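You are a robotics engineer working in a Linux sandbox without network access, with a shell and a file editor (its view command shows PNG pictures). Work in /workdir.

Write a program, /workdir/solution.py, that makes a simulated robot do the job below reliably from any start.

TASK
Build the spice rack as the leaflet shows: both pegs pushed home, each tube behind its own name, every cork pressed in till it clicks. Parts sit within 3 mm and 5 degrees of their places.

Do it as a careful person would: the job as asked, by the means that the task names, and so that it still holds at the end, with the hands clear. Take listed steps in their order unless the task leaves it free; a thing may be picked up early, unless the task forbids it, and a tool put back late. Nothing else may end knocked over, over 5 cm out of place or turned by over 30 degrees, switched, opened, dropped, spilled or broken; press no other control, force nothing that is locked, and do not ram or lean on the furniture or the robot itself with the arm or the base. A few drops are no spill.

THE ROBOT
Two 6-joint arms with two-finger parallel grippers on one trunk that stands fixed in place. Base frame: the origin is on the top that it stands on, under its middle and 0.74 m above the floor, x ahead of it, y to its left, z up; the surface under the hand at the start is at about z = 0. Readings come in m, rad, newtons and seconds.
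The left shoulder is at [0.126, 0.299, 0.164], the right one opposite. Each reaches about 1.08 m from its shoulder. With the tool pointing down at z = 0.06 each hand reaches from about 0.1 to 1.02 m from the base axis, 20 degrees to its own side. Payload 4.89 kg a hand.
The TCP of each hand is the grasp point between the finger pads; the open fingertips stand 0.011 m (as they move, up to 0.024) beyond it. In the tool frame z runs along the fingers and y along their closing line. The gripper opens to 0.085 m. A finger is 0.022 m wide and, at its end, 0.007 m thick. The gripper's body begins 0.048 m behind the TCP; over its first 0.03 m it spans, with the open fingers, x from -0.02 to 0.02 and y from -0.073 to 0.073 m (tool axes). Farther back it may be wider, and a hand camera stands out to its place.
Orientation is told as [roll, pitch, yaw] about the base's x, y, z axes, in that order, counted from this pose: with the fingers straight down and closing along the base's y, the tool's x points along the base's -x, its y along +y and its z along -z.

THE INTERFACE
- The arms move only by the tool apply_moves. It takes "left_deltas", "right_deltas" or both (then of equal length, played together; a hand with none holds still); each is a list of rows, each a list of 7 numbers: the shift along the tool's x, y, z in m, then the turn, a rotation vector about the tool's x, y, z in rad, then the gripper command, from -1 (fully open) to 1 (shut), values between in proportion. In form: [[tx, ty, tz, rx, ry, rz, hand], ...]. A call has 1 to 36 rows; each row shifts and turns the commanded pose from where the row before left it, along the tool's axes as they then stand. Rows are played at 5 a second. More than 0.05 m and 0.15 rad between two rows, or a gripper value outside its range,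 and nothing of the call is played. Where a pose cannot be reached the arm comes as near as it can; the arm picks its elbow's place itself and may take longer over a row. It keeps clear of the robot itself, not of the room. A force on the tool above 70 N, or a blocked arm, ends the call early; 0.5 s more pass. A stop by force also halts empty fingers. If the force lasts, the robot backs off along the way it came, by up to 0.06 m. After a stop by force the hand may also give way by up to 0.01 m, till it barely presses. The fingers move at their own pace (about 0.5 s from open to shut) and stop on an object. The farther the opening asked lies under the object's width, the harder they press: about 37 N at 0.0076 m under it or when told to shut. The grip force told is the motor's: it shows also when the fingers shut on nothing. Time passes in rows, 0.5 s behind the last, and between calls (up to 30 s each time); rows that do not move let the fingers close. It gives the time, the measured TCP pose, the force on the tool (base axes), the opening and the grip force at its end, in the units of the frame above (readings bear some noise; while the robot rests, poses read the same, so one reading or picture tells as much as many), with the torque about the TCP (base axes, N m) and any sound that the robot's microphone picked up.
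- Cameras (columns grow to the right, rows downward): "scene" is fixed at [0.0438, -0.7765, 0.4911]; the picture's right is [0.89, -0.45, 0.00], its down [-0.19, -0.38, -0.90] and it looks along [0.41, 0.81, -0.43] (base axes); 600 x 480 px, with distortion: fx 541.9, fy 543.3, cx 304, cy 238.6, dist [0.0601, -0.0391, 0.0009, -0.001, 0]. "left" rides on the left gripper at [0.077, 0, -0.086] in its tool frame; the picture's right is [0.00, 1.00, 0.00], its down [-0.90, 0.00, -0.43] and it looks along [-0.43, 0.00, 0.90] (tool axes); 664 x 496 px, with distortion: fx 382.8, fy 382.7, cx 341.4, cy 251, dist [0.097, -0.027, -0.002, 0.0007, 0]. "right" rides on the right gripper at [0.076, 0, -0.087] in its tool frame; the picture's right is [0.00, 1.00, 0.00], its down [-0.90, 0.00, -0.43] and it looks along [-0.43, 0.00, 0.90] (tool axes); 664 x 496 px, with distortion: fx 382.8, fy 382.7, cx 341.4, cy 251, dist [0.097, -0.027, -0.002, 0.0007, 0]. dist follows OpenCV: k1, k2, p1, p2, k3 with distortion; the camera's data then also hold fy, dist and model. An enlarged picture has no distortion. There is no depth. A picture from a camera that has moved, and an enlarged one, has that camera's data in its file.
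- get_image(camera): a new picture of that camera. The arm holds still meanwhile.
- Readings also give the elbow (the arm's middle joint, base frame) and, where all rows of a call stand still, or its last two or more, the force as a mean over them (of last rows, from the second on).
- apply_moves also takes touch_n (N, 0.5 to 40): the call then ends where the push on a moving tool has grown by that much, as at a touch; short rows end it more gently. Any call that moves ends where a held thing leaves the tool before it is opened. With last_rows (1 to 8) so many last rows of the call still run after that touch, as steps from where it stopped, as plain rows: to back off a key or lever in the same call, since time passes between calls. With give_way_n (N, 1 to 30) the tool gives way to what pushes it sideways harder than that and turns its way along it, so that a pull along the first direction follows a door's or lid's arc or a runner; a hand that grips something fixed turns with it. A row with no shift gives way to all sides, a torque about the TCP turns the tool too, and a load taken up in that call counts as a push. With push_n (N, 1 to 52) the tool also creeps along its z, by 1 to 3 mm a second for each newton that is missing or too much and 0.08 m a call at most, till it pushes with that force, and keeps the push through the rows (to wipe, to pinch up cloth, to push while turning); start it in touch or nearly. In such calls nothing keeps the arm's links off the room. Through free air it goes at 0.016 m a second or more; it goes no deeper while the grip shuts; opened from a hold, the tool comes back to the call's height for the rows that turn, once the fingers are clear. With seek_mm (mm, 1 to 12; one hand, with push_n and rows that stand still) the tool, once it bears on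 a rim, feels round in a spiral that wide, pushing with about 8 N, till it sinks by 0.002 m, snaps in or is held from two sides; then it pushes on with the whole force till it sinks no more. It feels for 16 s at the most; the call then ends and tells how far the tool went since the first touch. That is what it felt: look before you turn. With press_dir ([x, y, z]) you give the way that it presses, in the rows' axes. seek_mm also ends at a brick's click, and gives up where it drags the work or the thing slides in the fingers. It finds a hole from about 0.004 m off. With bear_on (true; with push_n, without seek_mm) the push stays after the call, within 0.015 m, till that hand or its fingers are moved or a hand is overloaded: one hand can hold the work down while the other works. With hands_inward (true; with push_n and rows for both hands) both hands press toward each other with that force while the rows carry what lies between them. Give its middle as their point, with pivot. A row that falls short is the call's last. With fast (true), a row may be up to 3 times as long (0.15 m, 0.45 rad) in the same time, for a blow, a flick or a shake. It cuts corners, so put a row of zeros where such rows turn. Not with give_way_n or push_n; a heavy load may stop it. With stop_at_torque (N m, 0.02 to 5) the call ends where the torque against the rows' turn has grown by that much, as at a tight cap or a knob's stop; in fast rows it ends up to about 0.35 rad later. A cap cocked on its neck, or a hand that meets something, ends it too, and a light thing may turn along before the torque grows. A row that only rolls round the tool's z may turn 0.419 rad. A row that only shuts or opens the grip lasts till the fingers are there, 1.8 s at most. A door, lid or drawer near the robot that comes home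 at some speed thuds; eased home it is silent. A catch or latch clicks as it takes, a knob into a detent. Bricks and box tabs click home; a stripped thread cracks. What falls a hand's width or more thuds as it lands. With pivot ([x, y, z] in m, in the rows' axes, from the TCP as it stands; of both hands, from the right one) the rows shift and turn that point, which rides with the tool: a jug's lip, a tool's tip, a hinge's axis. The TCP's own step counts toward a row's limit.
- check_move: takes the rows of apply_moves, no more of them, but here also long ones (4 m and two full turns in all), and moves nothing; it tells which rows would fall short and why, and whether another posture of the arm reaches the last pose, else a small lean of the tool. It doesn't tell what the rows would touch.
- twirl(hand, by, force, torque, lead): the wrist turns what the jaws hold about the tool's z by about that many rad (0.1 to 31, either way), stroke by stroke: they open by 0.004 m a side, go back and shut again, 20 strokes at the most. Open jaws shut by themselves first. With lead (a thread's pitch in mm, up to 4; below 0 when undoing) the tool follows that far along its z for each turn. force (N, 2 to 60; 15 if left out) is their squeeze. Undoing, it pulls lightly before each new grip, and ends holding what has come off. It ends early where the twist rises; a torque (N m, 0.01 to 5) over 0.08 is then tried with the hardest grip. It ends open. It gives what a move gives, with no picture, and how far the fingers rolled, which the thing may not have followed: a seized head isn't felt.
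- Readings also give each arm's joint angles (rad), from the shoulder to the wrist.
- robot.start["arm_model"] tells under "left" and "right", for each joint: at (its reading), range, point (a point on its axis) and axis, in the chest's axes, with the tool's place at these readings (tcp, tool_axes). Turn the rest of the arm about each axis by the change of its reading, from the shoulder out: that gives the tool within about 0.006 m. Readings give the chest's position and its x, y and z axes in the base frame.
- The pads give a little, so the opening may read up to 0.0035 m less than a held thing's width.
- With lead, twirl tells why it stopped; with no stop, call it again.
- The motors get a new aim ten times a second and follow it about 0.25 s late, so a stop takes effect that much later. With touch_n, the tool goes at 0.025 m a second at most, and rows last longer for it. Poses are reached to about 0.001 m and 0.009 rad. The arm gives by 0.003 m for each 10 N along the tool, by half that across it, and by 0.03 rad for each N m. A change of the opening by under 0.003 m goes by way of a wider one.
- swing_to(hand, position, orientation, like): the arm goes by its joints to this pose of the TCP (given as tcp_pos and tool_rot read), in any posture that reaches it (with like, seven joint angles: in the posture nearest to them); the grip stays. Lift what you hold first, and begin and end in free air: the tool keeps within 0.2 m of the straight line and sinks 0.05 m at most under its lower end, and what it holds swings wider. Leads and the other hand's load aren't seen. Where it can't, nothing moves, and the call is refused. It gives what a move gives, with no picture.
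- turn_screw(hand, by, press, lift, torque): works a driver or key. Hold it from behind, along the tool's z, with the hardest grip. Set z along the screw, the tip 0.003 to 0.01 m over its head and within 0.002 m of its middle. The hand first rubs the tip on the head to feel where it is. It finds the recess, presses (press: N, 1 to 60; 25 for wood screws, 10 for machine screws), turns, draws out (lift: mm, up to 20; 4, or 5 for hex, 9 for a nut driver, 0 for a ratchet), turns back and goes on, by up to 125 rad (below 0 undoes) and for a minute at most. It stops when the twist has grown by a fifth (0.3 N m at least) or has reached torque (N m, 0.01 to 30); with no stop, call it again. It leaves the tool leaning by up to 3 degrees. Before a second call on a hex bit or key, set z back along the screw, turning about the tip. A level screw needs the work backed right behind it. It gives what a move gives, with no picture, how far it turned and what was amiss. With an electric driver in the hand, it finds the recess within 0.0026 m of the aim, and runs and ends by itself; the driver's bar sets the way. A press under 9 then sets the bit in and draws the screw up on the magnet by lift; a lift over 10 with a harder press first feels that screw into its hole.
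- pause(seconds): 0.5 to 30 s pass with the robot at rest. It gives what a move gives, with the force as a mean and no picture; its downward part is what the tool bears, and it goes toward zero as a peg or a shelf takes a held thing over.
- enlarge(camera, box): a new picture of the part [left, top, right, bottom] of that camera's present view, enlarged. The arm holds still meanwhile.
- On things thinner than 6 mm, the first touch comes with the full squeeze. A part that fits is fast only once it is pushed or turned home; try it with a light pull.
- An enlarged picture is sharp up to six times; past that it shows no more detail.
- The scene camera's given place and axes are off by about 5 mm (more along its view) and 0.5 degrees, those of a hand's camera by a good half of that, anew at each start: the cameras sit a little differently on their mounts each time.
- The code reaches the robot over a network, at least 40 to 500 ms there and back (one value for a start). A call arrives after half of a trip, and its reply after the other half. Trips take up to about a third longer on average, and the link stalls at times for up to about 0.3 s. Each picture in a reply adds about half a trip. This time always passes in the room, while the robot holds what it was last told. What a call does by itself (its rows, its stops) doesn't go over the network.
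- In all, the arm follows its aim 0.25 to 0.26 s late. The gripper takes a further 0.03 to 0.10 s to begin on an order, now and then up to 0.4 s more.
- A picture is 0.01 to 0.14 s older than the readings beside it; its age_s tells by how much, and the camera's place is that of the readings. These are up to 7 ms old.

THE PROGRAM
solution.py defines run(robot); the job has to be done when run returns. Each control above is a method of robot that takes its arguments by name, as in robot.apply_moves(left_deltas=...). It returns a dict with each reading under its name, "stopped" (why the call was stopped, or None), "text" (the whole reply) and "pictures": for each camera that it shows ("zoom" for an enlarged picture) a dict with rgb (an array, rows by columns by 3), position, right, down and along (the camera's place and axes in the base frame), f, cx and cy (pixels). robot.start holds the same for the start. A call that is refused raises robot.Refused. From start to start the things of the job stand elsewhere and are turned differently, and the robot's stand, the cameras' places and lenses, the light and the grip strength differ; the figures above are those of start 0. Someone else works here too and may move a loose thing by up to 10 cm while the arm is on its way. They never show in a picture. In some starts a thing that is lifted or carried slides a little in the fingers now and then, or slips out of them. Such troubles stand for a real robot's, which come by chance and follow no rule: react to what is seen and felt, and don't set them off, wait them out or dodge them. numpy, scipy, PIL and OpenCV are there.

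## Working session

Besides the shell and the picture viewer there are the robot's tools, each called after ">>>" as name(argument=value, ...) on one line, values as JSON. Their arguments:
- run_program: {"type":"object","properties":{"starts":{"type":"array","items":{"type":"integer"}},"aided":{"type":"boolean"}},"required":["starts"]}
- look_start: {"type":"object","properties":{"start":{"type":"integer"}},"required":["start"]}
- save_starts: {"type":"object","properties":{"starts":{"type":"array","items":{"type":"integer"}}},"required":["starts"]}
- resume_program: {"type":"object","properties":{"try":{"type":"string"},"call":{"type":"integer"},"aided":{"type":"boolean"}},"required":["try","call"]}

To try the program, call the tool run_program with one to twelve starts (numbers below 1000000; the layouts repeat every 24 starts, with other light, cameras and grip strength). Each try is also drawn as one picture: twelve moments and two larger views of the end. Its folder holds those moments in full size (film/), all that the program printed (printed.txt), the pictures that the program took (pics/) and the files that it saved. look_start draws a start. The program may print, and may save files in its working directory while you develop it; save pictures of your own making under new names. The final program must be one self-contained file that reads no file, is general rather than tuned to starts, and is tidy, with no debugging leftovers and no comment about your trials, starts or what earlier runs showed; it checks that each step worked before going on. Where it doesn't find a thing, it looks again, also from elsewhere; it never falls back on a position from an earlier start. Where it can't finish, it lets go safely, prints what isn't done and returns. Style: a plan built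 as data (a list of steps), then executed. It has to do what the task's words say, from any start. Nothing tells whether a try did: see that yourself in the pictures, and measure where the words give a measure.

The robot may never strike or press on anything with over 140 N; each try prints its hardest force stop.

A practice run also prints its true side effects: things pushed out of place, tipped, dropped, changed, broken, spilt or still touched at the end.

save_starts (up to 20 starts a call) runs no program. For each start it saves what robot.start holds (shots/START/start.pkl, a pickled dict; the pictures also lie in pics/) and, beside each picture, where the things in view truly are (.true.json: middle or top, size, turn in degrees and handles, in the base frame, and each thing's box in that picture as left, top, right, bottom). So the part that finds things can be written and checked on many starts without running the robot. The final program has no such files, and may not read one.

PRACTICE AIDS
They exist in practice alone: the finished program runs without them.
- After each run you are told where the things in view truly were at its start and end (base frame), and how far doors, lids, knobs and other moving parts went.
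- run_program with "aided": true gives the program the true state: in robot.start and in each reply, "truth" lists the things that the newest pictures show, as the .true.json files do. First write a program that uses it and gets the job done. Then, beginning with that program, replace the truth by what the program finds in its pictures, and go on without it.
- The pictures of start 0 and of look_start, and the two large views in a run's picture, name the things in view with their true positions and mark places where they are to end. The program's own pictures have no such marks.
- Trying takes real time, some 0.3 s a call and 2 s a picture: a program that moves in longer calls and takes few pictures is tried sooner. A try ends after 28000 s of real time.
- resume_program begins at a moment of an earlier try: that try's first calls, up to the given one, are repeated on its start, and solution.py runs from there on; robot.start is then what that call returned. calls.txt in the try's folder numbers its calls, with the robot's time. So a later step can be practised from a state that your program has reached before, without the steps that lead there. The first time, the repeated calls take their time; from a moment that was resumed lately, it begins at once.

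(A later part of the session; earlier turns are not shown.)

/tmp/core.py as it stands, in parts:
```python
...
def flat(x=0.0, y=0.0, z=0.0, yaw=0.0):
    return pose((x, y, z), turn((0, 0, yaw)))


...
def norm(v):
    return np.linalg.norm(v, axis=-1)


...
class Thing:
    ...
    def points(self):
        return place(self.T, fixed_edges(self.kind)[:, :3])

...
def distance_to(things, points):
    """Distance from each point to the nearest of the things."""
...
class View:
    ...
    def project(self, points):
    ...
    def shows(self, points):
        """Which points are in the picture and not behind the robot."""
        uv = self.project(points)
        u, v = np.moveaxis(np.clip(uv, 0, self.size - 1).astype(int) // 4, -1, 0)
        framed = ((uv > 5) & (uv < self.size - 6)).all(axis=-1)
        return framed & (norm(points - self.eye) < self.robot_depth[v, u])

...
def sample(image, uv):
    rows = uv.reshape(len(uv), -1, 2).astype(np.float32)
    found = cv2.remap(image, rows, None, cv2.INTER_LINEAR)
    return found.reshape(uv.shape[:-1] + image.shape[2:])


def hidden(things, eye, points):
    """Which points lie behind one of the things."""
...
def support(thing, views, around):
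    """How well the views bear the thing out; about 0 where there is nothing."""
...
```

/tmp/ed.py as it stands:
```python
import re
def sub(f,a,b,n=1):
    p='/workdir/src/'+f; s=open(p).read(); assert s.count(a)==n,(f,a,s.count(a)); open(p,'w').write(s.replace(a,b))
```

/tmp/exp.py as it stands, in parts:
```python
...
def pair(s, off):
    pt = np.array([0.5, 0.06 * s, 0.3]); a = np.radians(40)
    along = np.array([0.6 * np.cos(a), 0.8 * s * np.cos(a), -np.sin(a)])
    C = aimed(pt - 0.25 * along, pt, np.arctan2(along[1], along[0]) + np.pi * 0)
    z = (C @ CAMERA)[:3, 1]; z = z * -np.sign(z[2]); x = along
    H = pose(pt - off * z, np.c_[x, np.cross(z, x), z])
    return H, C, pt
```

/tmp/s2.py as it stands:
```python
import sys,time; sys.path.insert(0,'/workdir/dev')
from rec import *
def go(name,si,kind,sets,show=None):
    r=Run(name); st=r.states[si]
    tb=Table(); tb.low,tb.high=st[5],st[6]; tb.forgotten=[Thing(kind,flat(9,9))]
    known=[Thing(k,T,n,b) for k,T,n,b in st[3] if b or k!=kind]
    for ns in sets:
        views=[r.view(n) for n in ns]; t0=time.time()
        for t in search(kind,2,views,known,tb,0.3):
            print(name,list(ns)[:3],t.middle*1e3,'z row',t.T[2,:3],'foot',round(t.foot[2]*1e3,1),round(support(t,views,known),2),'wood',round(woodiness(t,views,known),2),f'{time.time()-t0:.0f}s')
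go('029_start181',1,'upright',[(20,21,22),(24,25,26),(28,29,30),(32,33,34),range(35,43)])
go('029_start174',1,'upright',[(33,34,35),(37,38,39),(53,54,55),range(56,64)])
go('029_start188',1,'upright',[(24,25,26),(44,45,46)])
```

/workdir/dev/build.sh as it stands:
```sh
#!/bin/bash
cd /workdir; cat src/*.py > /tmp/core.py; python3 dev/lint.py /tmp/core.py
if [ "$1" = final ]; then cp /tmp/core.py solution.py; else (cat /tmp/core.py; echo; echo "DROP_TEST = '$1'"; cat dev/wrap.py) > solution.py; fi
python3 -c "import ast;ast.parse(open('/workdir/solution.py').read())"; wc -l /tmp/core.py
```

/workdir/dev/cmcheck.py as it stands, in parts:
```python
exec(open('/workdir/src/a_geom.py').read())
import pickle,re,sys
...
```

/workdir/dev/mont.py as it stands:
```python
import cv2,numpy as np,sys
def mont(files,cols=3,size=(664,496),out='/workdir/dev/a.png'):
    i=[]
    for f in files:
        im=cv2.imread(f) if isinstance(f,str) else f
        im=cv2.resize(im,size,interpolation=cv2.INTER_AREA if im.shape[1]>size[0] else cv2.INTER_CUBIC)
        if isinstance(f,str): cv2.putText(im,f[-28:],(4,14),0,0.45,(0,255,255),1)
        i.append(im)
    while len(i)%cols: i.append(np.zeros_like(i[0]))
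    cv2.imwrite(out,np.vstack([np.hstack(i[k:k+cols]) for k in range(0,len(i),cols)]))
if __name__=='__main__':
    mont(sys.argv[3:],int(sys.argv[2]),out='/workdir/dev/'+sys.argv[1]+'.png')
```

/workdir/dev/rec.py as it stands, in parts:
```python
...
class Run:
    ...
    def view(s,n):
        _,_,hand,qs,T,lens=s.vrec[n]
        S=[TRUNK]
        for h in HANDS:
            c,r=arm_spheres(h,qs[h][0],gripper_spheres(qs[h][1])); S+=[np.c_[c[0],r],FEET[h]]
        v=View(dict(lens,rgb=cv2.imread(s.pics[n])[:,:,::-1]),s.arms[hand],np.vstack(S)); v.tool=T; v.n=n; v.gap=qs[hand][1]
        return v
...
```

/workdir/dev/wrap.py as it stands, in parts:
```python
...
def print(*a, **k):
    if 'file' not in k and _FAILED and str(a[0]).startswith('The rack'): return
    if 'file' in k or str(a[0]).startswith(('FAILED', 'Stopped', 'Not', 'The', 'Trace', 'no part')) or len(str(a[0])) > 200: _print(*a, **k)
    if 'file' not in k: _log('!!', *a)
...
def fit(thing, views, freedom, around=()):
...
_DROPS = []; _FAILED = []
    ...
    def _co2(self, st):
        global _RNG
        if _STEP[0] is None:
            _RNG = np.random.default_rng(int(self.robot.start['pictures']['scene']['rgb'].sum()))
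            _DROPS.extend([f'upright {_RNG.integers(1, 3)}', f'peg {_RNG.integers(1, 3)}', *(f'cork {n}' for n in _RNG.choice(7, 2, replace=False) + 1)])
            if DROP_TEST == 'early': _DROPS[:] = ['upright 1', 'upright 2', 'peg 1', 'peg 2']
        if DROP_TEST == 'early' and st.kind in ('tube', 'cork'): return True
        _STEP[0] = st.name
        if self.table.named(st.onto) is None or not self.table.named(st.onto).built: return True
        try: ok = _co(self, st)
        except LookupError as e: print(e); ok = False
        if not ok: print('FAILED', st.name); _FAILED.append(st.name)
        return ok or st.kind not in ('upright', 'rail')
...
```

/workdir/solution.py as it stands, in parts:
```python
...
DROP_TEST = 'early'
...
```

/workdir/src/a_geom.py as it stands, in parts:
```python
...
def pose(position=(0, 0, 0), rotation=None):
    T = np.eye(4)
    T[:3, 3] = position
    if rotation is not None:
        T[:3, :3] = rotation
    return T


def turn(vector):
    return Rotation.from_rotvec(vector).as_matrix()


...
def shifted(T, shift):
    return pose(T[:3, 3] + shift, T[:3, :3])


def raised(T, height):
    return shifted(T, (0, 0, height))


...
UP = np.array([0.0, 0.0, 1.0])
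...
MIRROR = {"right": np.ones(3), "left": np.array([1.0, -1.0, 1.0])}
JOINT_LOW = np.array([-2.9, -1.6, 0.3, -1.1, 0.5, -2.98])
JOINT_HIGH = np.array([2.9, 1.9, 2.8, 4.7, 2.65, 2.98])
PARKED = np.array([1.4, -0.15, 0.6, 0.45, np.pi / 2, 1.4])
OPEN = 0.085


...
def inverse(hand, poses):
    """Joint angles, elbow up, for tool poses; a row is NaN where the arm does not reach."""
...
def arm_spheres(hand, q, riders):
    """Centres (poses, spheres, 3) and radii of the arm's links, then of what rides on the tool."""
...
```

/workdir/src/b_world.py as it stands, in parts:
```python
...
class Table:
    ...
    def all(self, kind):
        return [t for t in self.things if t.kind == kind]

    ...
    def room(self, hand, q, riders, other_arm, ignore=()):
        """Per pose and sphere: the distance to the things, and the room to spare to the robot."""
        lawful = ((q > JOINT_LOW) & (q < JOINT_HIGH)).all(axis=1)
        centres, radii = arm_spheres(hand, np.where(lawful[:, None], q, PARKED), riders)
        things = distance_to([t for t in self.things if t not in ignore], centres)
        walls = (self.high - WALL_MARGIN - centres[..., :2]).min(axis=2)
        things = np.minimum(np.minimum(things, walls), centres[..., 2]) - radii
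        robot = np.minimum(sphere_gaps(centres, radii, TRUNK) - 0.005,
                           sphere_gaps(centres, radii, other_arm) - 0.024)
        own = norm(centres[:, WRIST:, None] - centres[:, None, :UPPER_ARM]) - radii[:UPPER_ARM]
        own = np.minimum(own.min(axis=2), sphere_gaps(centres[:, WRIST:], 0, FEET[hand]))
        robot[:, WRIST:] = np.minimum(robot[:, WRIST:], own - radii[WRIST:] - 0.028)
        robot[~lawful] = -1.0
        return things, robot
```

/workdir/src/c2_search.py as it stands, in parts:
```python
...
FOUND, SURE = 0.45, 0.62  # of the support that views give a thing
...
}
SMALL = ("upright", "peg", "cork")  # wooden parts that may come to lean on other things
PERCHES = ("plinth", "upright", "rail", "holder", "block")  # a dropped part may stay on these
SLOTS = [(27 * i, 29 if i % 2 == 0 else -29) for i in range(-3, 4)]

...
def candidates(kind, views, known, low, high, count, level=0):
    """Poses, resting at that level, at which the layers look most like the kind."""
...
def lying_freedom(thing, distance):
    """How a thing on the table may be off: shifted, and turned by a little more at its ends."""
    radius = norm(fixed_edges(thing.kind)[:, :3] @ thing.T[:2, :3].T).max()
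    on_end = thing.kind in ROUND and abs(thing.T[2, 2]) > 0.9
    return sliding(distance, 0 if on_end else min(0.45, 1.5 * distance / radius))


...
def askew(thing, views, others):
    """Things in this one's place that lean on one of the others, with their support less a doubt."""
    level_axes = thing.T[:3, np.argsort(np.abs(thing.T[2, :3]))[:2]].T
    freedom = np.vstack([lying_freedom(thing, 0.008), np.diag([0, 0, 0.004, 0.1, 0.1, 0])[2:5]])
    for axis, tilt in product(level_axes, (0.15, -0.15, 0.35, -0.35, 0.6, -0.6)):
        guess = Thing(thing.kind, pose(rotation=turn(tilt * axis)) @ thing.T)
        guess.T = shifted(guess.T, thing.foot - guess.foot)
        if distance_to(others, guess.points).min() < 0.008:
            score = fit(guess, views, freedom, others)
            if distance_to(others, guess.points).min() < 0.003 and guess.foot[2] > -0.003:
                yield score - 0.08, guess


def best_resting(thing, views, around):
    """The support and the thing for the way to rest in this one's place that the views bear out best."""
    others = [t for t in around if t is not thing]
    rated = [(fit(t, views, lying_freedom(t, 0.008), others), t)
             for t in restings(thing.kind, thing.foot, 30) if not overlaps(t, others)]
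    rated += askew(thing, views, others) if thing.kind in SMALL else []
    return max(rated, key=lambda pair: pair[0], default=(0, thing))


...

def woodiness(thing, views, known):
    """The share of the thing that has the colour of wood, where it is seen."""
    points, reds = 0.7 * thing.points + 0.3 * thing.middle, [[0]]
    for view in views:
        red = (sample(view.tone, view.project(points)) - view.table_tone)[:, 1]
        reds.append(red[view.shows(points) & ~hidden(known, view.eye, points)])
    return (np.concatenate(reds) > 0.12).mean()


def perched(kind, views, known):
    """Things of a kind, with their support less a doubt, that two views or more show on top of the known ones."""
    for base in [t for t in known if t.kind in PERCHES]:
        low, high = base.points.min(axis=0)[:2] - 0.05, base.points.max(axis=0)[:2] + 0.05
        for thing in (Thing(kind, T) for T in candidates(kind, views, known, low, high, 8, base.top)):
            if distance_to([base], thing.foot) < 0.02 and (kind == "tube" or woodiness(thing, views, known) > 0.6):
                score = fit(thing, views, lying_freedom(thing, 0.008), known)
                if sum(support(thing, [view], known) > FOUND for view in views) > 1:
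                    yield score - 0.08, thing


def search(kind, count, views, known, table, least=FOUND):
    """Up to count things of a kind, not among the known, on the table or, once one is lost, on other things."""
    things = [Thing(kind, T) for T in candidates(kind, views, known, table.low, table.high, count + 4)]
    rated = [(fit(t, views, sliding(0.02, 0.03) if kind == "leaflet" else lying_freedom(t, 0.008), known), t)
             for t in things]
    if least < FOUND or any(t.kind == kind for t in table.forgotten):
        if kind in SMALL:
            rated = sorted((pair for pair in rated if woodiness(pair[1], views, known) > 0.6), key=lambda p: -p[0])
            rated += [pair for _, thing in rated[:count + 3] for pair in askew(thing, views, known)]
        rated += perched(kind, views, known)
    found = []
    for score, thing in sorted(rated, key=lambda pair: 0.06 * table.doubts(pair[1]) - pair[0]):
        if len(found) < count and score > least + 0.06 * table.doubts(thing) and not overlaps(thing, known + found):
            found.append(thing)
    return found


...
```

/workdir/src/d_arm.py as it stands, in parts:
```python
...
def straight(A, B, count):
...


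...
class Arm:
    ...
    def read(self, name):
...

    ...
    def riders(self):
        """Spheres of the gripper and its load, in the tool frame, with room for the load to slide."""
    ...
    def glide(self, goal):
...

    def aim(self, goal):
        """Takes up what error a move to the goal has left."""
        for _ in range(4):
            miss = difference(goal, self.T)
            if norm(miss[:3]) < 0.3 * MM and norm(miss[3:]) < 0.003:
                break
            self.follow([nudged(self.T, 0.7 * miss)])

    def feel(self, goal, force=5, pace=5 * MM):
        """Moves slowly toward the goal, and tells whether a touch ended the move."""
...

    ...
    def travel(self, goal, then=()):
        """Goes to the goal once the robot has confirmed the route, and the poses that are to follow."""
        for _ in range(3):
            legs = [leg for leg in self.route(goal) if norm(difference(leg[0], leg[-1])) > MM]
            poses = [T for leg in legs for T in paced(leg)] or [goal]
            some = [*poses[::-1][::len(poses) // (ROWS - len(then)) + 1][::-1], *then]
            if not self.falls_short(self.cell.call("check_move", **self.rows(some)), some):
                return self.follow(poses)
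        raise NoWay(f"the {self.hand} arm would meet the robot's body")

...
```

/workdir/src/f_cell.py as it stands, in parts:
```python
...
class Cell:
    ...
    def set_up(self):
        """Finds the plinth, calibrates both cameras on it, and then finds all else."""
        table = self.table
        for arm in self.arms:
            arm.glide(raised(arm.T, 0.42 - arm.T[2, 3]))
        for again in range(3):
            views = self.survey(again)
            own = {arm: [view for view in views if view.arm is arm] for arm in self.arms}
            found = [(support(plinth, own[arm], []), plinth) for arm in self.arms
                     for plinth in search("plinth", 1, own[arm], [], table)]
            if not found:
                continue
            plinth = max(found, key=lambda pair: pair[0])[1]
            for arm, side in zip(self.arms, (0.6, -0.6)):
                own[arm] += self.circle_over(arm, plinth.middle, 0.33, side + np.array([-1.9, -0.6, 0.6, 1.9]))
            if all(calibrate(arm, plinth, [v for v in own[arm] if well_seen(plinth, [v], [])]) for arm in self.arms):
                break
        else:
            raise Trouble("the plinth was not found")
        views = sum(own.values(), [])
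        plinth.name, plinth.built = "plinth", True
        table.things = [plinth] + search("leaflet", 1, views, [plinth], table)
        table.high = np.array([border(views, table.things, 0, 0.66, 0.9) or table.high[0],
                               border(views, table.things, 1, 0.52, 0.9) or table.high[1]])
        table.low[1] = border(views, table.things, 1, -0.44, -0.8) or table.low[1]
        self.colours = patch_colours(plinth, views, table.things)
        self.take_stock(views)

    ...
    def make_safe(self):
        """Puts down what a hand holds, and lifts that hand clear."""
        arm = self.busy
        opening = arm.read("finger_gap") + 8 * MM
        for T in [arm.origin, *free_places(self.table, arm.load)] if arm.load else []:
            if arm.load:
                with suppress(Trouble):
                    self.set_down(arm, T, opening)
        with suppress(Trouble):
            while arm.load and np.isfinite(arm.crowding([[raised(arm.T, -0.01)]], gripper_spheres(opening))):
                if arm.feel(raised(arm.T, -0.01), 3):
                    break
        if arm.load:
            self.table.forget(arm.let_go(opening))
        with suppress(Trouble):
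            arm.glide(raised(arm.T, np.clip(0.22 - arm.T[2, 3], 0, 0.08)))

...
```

View /workdir/dev/a.png

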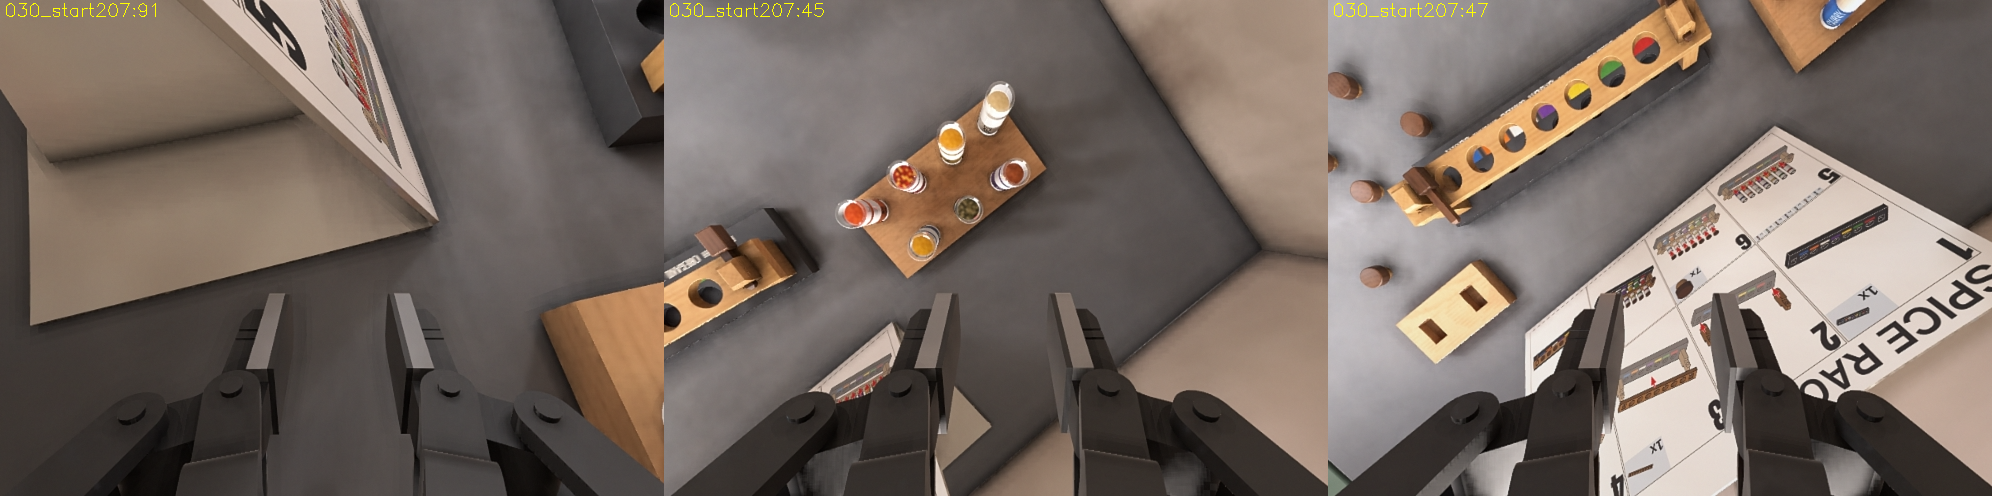

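```bash
cd /workdir; cat > /tmp/s3.py <<'E'
import sys,time; sys.path.insert(0,'/workdir/dev')
from rec import *
r=Run('030_start207'); st=[s for s in r.states if s[1]=='peg 2'][0]
known=[Thing(k,T,n,b) for k,T,n,b in st[3] if b or k!='peg']
base=[t for t in known if t.kind=='rail'][0]
for ns in [(42,43,44),range(45,53),range(56,64)]:
    views=[r.view(n) for n in ns]; t0=time.time()
    low, high = base.points.min(axis=0)[:2] - 0.05, base.points.max(axis=0)[:2] + 0.05
    for i,T in enumerate(candidates('peg', views, known, low, high, 100, base.top)):
        t=Thing('peg',T); m=t.middle
        if distance_to([base],t.foot)>.008: continue
        w=woodiness(t,views,known)
        if w<.6: continue
        s=fit(t,views,lying_freedom(t,.008),known)
        if s>.3 or norm(m[:2]-[.336,-.072])<.02: print(i,m*1e3,t.middle*1e3,t.T[:3,1],f'w{w:.2f} s{s:.2f}',np.array([support(t,[v],known) for v in views]))
    t=Thing('peg',flat(.345,-.0745,.098,np.radians(-105))); print('true',fit(t,views,lying_freedom(t,.012),known),t.middle*1e3,t.T[:3,1],np.array([support(t,[v],known) for v in views]),time.time()-t0)
E
python3 /tmp/s3.py
```

```text
0 [320.92 114.14  98.  ] [317.74 111.31  98.  ] [-0.17 -0.99  0.  ] w0.93 s0.43 [0.21 0.5  0.39]
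15 [318.42  84.14  98.  ] [317.67  83.95  98.  ] [-0.12 -0.99  0.  ] w0.86 s0.42 [0.54 0.28 0.  ]
25 [355.9   -3.35  98.  ] [360.81  -4.89  98.  ] [-0.21 -0.98  0.  ] w0.61 s0.35 [0.28 0.34 0.4 ]
30 [315.92  56.64  98.  ] [313.86  54.76  98.  ] [-0.11 -0.99  0.  ] w0.63 s0.41 [0.53 0.25 0.  ]
36 [360.9   34.15  98.  ] [366.09  33.85  98.  ] [-0.22 -0.98  0.  ] w0.62 s0.39 [0.35 0.35 0.41]
46 [365.9   71.65  98.  ] [370.73  69.6   98.  ] [-0.21 -0.98  0.  ] w0.63 s0.40 [0.36 0.39 0.39]
47 [363.43  51.84  98.  ] [368.08  47.43  98.  ] [0.05 1.   0.  ] w0.60 s0.38 [0.35 0.35 0.39]
50 [363.45  69.34  98.  ] [371.34  67.57  98.  ] [0.05 1.   0.  ] w0.76 s0.39 [0.38 0.35 0.39]
56 [368.45 106.84  98.  ] [376.35 107.76  98.  ] [0.06 1.   0.  ] w0.78 s0.42 [0.41 0.39 0.41]
58 [320.95  94.34  98.  ] [318.8   92.65  98.  ] [0.18 0.98 0.  ] w0.93 s0.43 [0.51 0.33 0.  ]
62 [305.92 -13.36  98.  ] [300.28 -15.38  98.  ] [-0.27 -0.96  0.  ] w0.73 s0.38 [0.23 0.39 0.59]
63 [308.45  -5.66  98.  ] [307.71  -4.09  98.  ] [0.36 0.93 0.  ] w0.84 s0.34 [0.24 0.37 0.39]
69 [340.95 -65.66  98.  ] [341.63 -60.69  98.  ] [0.23 0.97 0.  ] w1.00 s0.22 [0.22 0.2  0.19]
79 [323.38   1.66  98.  ] [318.51   2.62  98.  ] [-0.21 -0.98  0.  ] w0.78 s0.31 [0.35 0.37 0.13]
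82 [360.95  49.15  98.  ] [366.56  42.73  98.  ] [-0.15 -0.99  0.  ] w0.71 s0.36 [0.33 0.36 0.36]
90 [330.9   76.84  98.  ] [327.21  69.07  98.  ] [0.04 1.   0.  ] w0.80 s0.33 [ 0.35  0.4  -0.09]
94 [343.52 -65.79  98.  ] [336.   -72.77  98.  ] [ 1.   -0.06  0.  ] w0.71 s0.50 [0.53 0.41 0.5 ]
96 [305.93 -78.16  98.  ] [307.64 -78.98  98.  ] [0.05 1.   0.  ] w0.91 s0.34 [0.3  0.29 0.39]
99 [335.9  134.15  98.  ] [335.75 131.32  98.  ] [-0.19 -0.98  0.  ] w0.91 s0.38 [0.44 0.46 0.17]
130 [318.43 -73.26 122.1 ] [310.48 -70.65 122.1 ] [-0. -0.  1.] w0.97 s0.20 [0.11 0.15 0.32]
141 [315.93  71.74 122.1 ] [316.2   71.93 122.1 ] [-0.  0.  1.] w0.94 s0.45 [0.61 0.25 0.  ]
150 [333.43 -68.26 122.1 ] [338.07 -69.32 122.1 ] [-0.  0.  1.] w0.87 s0.13 [0.22 0.05 0.1 ]
true 0.5219994960176398 [336.17 -72.96  98.  ] [ 1.   -0.05  0.  ] [0.53 0.44 0.53] 6.116675615310669
0 [335.92 186.64  98.  ] [332.59 190.22  98.  ] [ 0.02 -1.    0.  ] w0.63 s0.32 [0.57 0.   0.19 0.2  0.   0.   0.   0.33]
75 [345.92 -35.86  98.  ] [347.23 -36.26  98.  ] [-0.07 -1.    0.  ] w0.87 s0.31 [0.   0.   0.26 0.23 0.29 0.   0.24 0.38]
97 [343.45 -63.16  98.  ] [344.61 -59.91  98.  ] [0.38 0.93 0.  ] w0.94 s0.23 [0.   0.   0.14 0.16 0.37 0.   0.17 0.25]
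98 [338.53 -75.75  98.  ] [336.3  -72.35  98.  ] [ 1.   -0.07  0.  ] w1.00 s0.52 [0.   0.   0.53 0.46 0.49 0.   0.46 0.5 ]
108 [318.43 -73.26 122.1 ] [310.61 -70.99 122.1 ] [-0.  0.  1.] w0.94 s0.10 [ 0.    0.    0.03  0.05  0.27  0.    0.03 -0.03]
111 [330.93 -58.26 122.1 ] [338.68 -66.02 122.1 ] [-0.  0.  1.] w0.61 s0.03 [ 0.    0.    0.17 -0.1   0.26  0.   -0.1  -0.15]
117 [318.43 -73.26 122.1 ] [310.33 -71.21 122.1 ] [-0. -0.  1.] w0.95 s0.11 [ 0.    0.    0.04  0.02  0.34  0.    0.04 -0.03]
true 0.5181476322027437 [336.27 -72.37  98.  ] [ 1.   -0.07  0.  ] [0.   0.   0.53 0.46 0.5  0.   0.46 0.5 ] 5.848463773727417
91 [343.52 -68.29  98.  ] [335.37 -72.6   98.  ] [ 1.   -0.06  0.  ] w0.86 s0.55 [0.   0.   0.49 0.56 0.55 0.   0.48 0.52]
107 [325.93 -55.76 122.1 ] [324.23 -53.05 122.1 ] [0. 0. 1.] w0.61 s0.06 [ 0.    0.    0.12  0.1   0.02  0.   -0.07  0.13]
114 [325.93 -55.76 122.1 ] [324.58 -52.07 122.1 ] [-0.  0.  1.] w0.62 s0.05 [ 0.    0.    0.16 -0.01 -0.01  0.   -0.07  0.16]
true 0.5545369794882881 [336.29 -72.61  98.  ] [ 1.   -0.06  0.  ] [0.   0.   0.45 0.53 0.57 0.   0.54 0.56] 5.8741490840911865
```

```bash
cd /workdir; cat > /tmp/e4.py <<'E'
exec(open('/tmp/ed.py').read())
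sub('c2_search.py','''candidates(kind, views, known, low, high, 8, base.top)):
            if distance_to([base], thing.foot) < 0.02 and (kind == "tube" or woodiness(thing, views, known) > 0.6):
''','''candidates(kind, views, known, low, high, 120, base.top)):
            if distance_to([base], thing.foot) < 0.012 and woodiness(thing, views, known) > 0.6:
''')
sub('c2_search.py','''    if least < FOUND or any(t.kind == kind for t in table.forgotten):
        if kind in SMALL:
            rated = sorted((pair for pair in rated if woodiness(pair[1], views, known) > 0.6), key=lambda p: -p[0])
            rated += [pair for _, thing in rated[:count + 3] for pair in askew(thing, views, known)]
        rated += perched(kind, views, known)
''','''    if kind in WOODEN and (least < FOUND or any(t.kind == kind for t in table.forgotten)):
        rated = sorted((pair for pair in rated if woodiness(pair[1], views, known) > 0.6), key=lambda pair: -pair[0])
        rated += [pair for _, thing in rated[:count + 3] for pair in askew(thing, views, known)]
        rated += perched(kind, views, known)
''')
sub('c2_search.py','''SMALL = ("upright", "peg", "cork")  # wooden parts that may come to lean on other things
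PERCHES = ("plinth", "upright", "rail", "holder", "block")  # a dropped part may stay on these
''','''WOODEN = ("upright", "rail", "peg", "cork")  # parts that may come to lean or lie on other things
PERCHES = ("plinth", "upright", "rail", "holder", "block")  # such as these
''')
sub('c2_search.py','''thing.kind in SMALL''','''thing.kind in WOODEN''')
sub('f_cell.py','''kind in SMALL''','''kind in WOODEN''')
sub('c2_search.py','''    for axis, tilt in product(level_axes, (0.15, -0.15, 0.35, -0.35, 0.6, -0.6)):
        guess = Thing(thing.kind, pose(rotation=turn(tilt * axis)) @ thing.T)
''','''    for axis, rise in product(level_axes, (0.013, -0.013, 0.028, -0.028, 0.055, -0.055)):
        tilt = np.arctan(rise / np.ptp(thing.points @ np.cross(axis, UP)))
        guess = Thing(thing.kind, pose(rotation=turn(tilt * axis)) @ thing.T)
''')
sub('d_arm.py','''    def aim(self, goal):''','''    def rise(self, height):
        """Goes straight up by as much of the height as lies within the arm's reach."""
        poses = straight(self.T, raised(self.T, height), 8)
        count = np.cumprod(lawful(inverse(self.hand, poses))).sum()
        if count:
            self.glide(poses[count - 1])

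    def aim(self, goal):''')
sub('d_arm.py','''        for _ in range(3):
            legs = [leg for''','''        if self.room([self.T], self.riders())[1].min() < -0.03:  # no route begins at the end of a joint's range
            self.feel(shifted(self.T, 0.1 * (HOME * MIRROR[self.hand] - self.T[:3, 3])))
        for _ in range(3):
            legs = [leg for''')
sub('a_geom.py','''OPEN = 0.085
''','''HOME = np.array([0.35, -0.25, 0.3])  # a point well within the right arm's reach
OPEN = 0.085


def lawful(q):
    return ((q > JOINT_LOW) & (q < JOINT_HIGH)).all(axis=1)
''')
sub('b_world.py','''        lawful = ((q > JOINT_LOW) & (q < JOINT_HIGH)).all(axis=1)
        centres, radii = arm_spheres(hand, np.where(lawful[:, None], q, PARKED), riders)''','''        centres, radii = arm_spheres(hand, np.where(lawful(q)[:, None], q, PARKED), riders)''')
sub('b_world.py','''robot[~lawful] = -1.0''','''robot[~lawful(q)] = -1.0''')
sub('f_cell.py','''arm.glide(raised(arm.T, np.clip(0.22 - arm.T[2, 3], 0, 0.08)))''','''arm.rise(np.clip(0.22 - arm.T[2, 3], 0, 0.08))''')
sub('f_cell.py','''arm.glide(raised(arm.T, 0.42 - arm.T[2, 3]))''','''arm.rise(0.42 - arm.T[2, 3])''')
p='/workdir/dev/wrap.py'; s=open(p).read()
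s=s.replace("        if DROP_TEST == 'early' and st","""            if DROP_TEST == 'rail': _DROPS[:] = ['rail', 'rail']
        if DROP_TEST == 'rail' and st.kind in ('peg', 'tube', 'cork'): return True
        if DROP_TEST == 'early' and st""")
open(p,'w').write(s)
E
python3 /tmp/e4.py; dev/build.sh rail; (python3 /tmp/s2.py > /tmp/s2.out 2>&1 &); cat > /tmp/s4.py <<'E'
exec(open('/tmp/s2.py').read().split("go('029")[0])
go('030_start207',4,'peg',[(42,43,44),range(45,53)])
go('030_start202',1,'upright',[(26,27,28)])
E
python3 /tmp/s4.py; sleep 200; cat /tmp/s2.out
```

```text
long lines []
1781 /tmp/core.py
030_start207 [42, 43, 44] [318.41  89.75  56.1 ] z row [0. 1. 0.] foot 24.2 0.57 wood 0.88 21s
030_start207 [42, 43, 44] [322.6  137.61 122.1 ] z row [0. 1. 0.] foot 90.2 0.5 wood 0.74 21s
030_start207 [45, 46, 47] [659.22 262.02   8.  ] z row [0. 0. 1.] foot 0.3 0.47 wood 0.97 27s
030_start207 [45, 46, 47] [460.38 489.21  60.1 ] z row [0. 1. 0.] foot 28.2 0.53 wood 0.95 27s
030_start202 [26, 27, 28] [ 335.48 -197.75    9.  ] z row [-1.  0.  0.] foot 0.0 0.66 wood 1.0 37s
030_start202 [26, 27, 28] [271.18  83.78  46.  ] z row [0. 1. 0.] foot 24.0 0.55 wood 0.83 37s
```

```bash
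cd /workdir; cat /tmp/s2.out; cat > /tmp/li.py <<'E'
import sys; sys.path.insert(0,'/workdir/dev')
from rec import *
from collections import defaultdict
D=defaultdict(list)
for d in sorted(glob.glob('/workdir/runs/0[23][5790]*'))[::2]:
    try: r=Run(os.path.basename(d))
    except Exception: continue
    if not r.states: continue
    known=[Thing(k,T,n,b) for k,T,n,b in r.states[0][3]]
    views=[r.view(n) for n in range(0,16,2)]
    for t in known:
        if t.kind not in('peg','upright','rail','holder','block','cork'): continue
        points=0.7*t.points+0.3*t.middle; L=[]
        for v in views:
            tone=sample(v.tone,v.project(points))-v.table_tone
            L.append(tone[v.shows(points)&~hidden([k for k in known if k is not t],v.eye,points)])
        L=np.vstack(L)
        if len(L)>30: D[t.kind].append(np.median(L,0))
for k,v in D.items():
    v=np.array(v); print(k,len(v)); print(np.percentile(v,[0,5,50,95,100],axis=0).T)
E
python3 /tmp/li.py
```

```text
rail 19
[[-0.11 -0.08  0.05  0.24  0.35]
 [ 0.55  0.58  0.64  0.66  0.67]
 [ 0.05  0.05  0.06  0.08  0.09]]
block 19
[[0.26 0.27 0.31 0.38 0.39]
 [0.52 0.52 0.57 0.6  0.61]
 [0.03 0.03 0.04 0.05 0.06]]
holder 19
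[[-0.09 -0.07  0.04  0.12  0.13]
 [ 0.56  0.57  0.59  0.61  0.66]
 [ 0.    0.    0.02  0.03  0.03]]
upright 37
[[-0.44 -0.33 -0.06  0.27  0.36]
 [ 0.61  0.64  0.7   0.73  0.74]
 [ 0.05  0.06  0.07  0.09  0.11]]
peg 37
[[-0.75 -0.64 -0.48 -0.31 -0.26]
 [ 0.34  0.36  0.43  0.48  0.54]
 [-0.04 -0.04 -0.03 -0.03 -0.03]]
cork 133
[[-0.67 -0.55 -0.3  -0.13 -0.06]
 [ 0.33  0.41  0.52  0.62  0.65]
 [-0.04 -0.04 -0.03 -0.03 -0.02]]
```

```bash
cd /workdir; cat > /tmp/e5.py <<'E'
exec(open('/tmp/ed.py').read())
sub('c2_search.py','''def woodiness(thing, views, known):
    """The share of the thing that has the colour of wood, where it is seen."""
    points, reds = 0.7 * thing.points + 0.3 * thing.middle, [[0]]
    for view in views:
        red = (sample(view.tone, view.project(points)) - view.table_tone)[:, 1]
        reds.append(red[view.shows(points) & ~hidden(known, view.eye, points)])
    return (np.concatenate(reds) > 0.12).mean()
''','''def of_its_wood(thing, views, known):
    """Whether the thing has the colour of its wood where it is seen."""
    points, tones = 0.7 * thing.points + 0.3 * thing.middle, [np.zeros(3)]
    for view in views:
        tone = sample(view.tone, view.project(points)) - view.table_tone
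        tones.append(tone[view.shows(points) & ~hidden(known, view.eye, points)])
    _, red, pale = np.vstack(tones).T
    return (red > 0.12).mean() > 0.6 and WOODEN[thing.kind] * np.median(pale) >= 0
''')
sub('c2_search.py','''woodiness(thing, views, known) > 0.6''','''of_its_wood(thing, views, known)''')
sub('c2_search.py','''woodiness(pair[1], views, known) > 0.6''','''of_its_wood(pair[1], views, known)''')
sub('c2_search.py','''WOODEN = ("upright", "rail", "peg", "cork")  # parts that may come to lean or lie on other things
PERCHES = ("plinth", "upright", "rail", "holder", "block")  # such as these
''','''WOODEN = {"upright": 1, "rail": 1, "peg": -1, "cork": 0}  # pale oak, dark walnut, or both pale and dark
PERCHES = ("plinth", "upright", "rail", "holder", "block")  # a dropped wooden part may stay on these
''')
E
python3 /tmp/e5.py; sed -i "s/,'wood',round(woodiness(t,views,known),2)//" /tmp/s2.py; pkill -f s2.py; dev/build.sh rail; (python3 /tmp/s2.py > /tmp/s2.out 2>&1 &);  python3 /tmp/s4.py; cat /tmp/tp.py | head -30
```

```text
long lines []
1782 /tmp/core.py
030_start207 [42, 43, 44] [322.6  137.61 122.1 ] z row [0. 1. 0.] foot 90.2 0.5 15s
030_start207 [42, 43, 44] [336.   -72.77  98.  ] z row [0. 0. 1.] foot 90.3 0.5 15s
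030_start207 [45, 46, 47] [460.38 489.21  60.1 ] z row [0. 1. 0.] foot 28.2 0.53 17s
030_start207 [45, 46, 47] [336.3  -72.35  98.  ] z row [0. 0. 1.] foot 90.3 0.52 17s
030_start202 [26, 27, 28] [ 335.48 -197.75    9.  ] z row [-1.  0.  0.] foot 0.0 0.66 46s
030_start202 [26, 27, 28] [271.18  83.78  46.  ] z row [0. 1. 0.] foot 24.0 0.55 46s
import sys,time,re; sys.path.insert(0,'/workdir/dev')
from rec import *
def test(r,name,st,kind,groups):
    for g in groups:
        views=[r.view(n) for n in g]
        known=[Thing(*t) for t in st[3] if t[3] or t[0]!=kind or (kind=='tube' and t[2]!=st[1])]
        t0=time.time(); res=list(perched(kind,views,known))
        res=sorted([p for p in res if not overlaps(p[1],known) and p[0]>0.4],key=lambda p:-p[0])
        print(name,st[1],g[0],len(res),'%.0fs'%(time.time()-t0),*[f'{s:.2f} {(t.middle*1e3).round()} {t.T[2,2]:.1f} w{woodiness(t,views,known):.1f}|' for s,t in res[:3]],flush=True)
if __name__=='__main__':
  for d in sorted(glob.glob('/workdir/runs/027*')):
    name=d.split('/')[-1]; r=Run(name)
    for part in open(d+'/log.txt').read().split('== ')[1:]:
        step=part.split(' call')[0]
        if 'slipped' in part and step.split()[0] in sys.argv[1:]:
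            g=[eval(x) for x in dict.fromkeys(re.findall(r'v(\[\d+, \d+, \d+\])',part.split('slipped')[1]))][:1]
            test(r,name[-3:],[s for s in r.states if s[1]==step][-1],step.split()[0],g)
```

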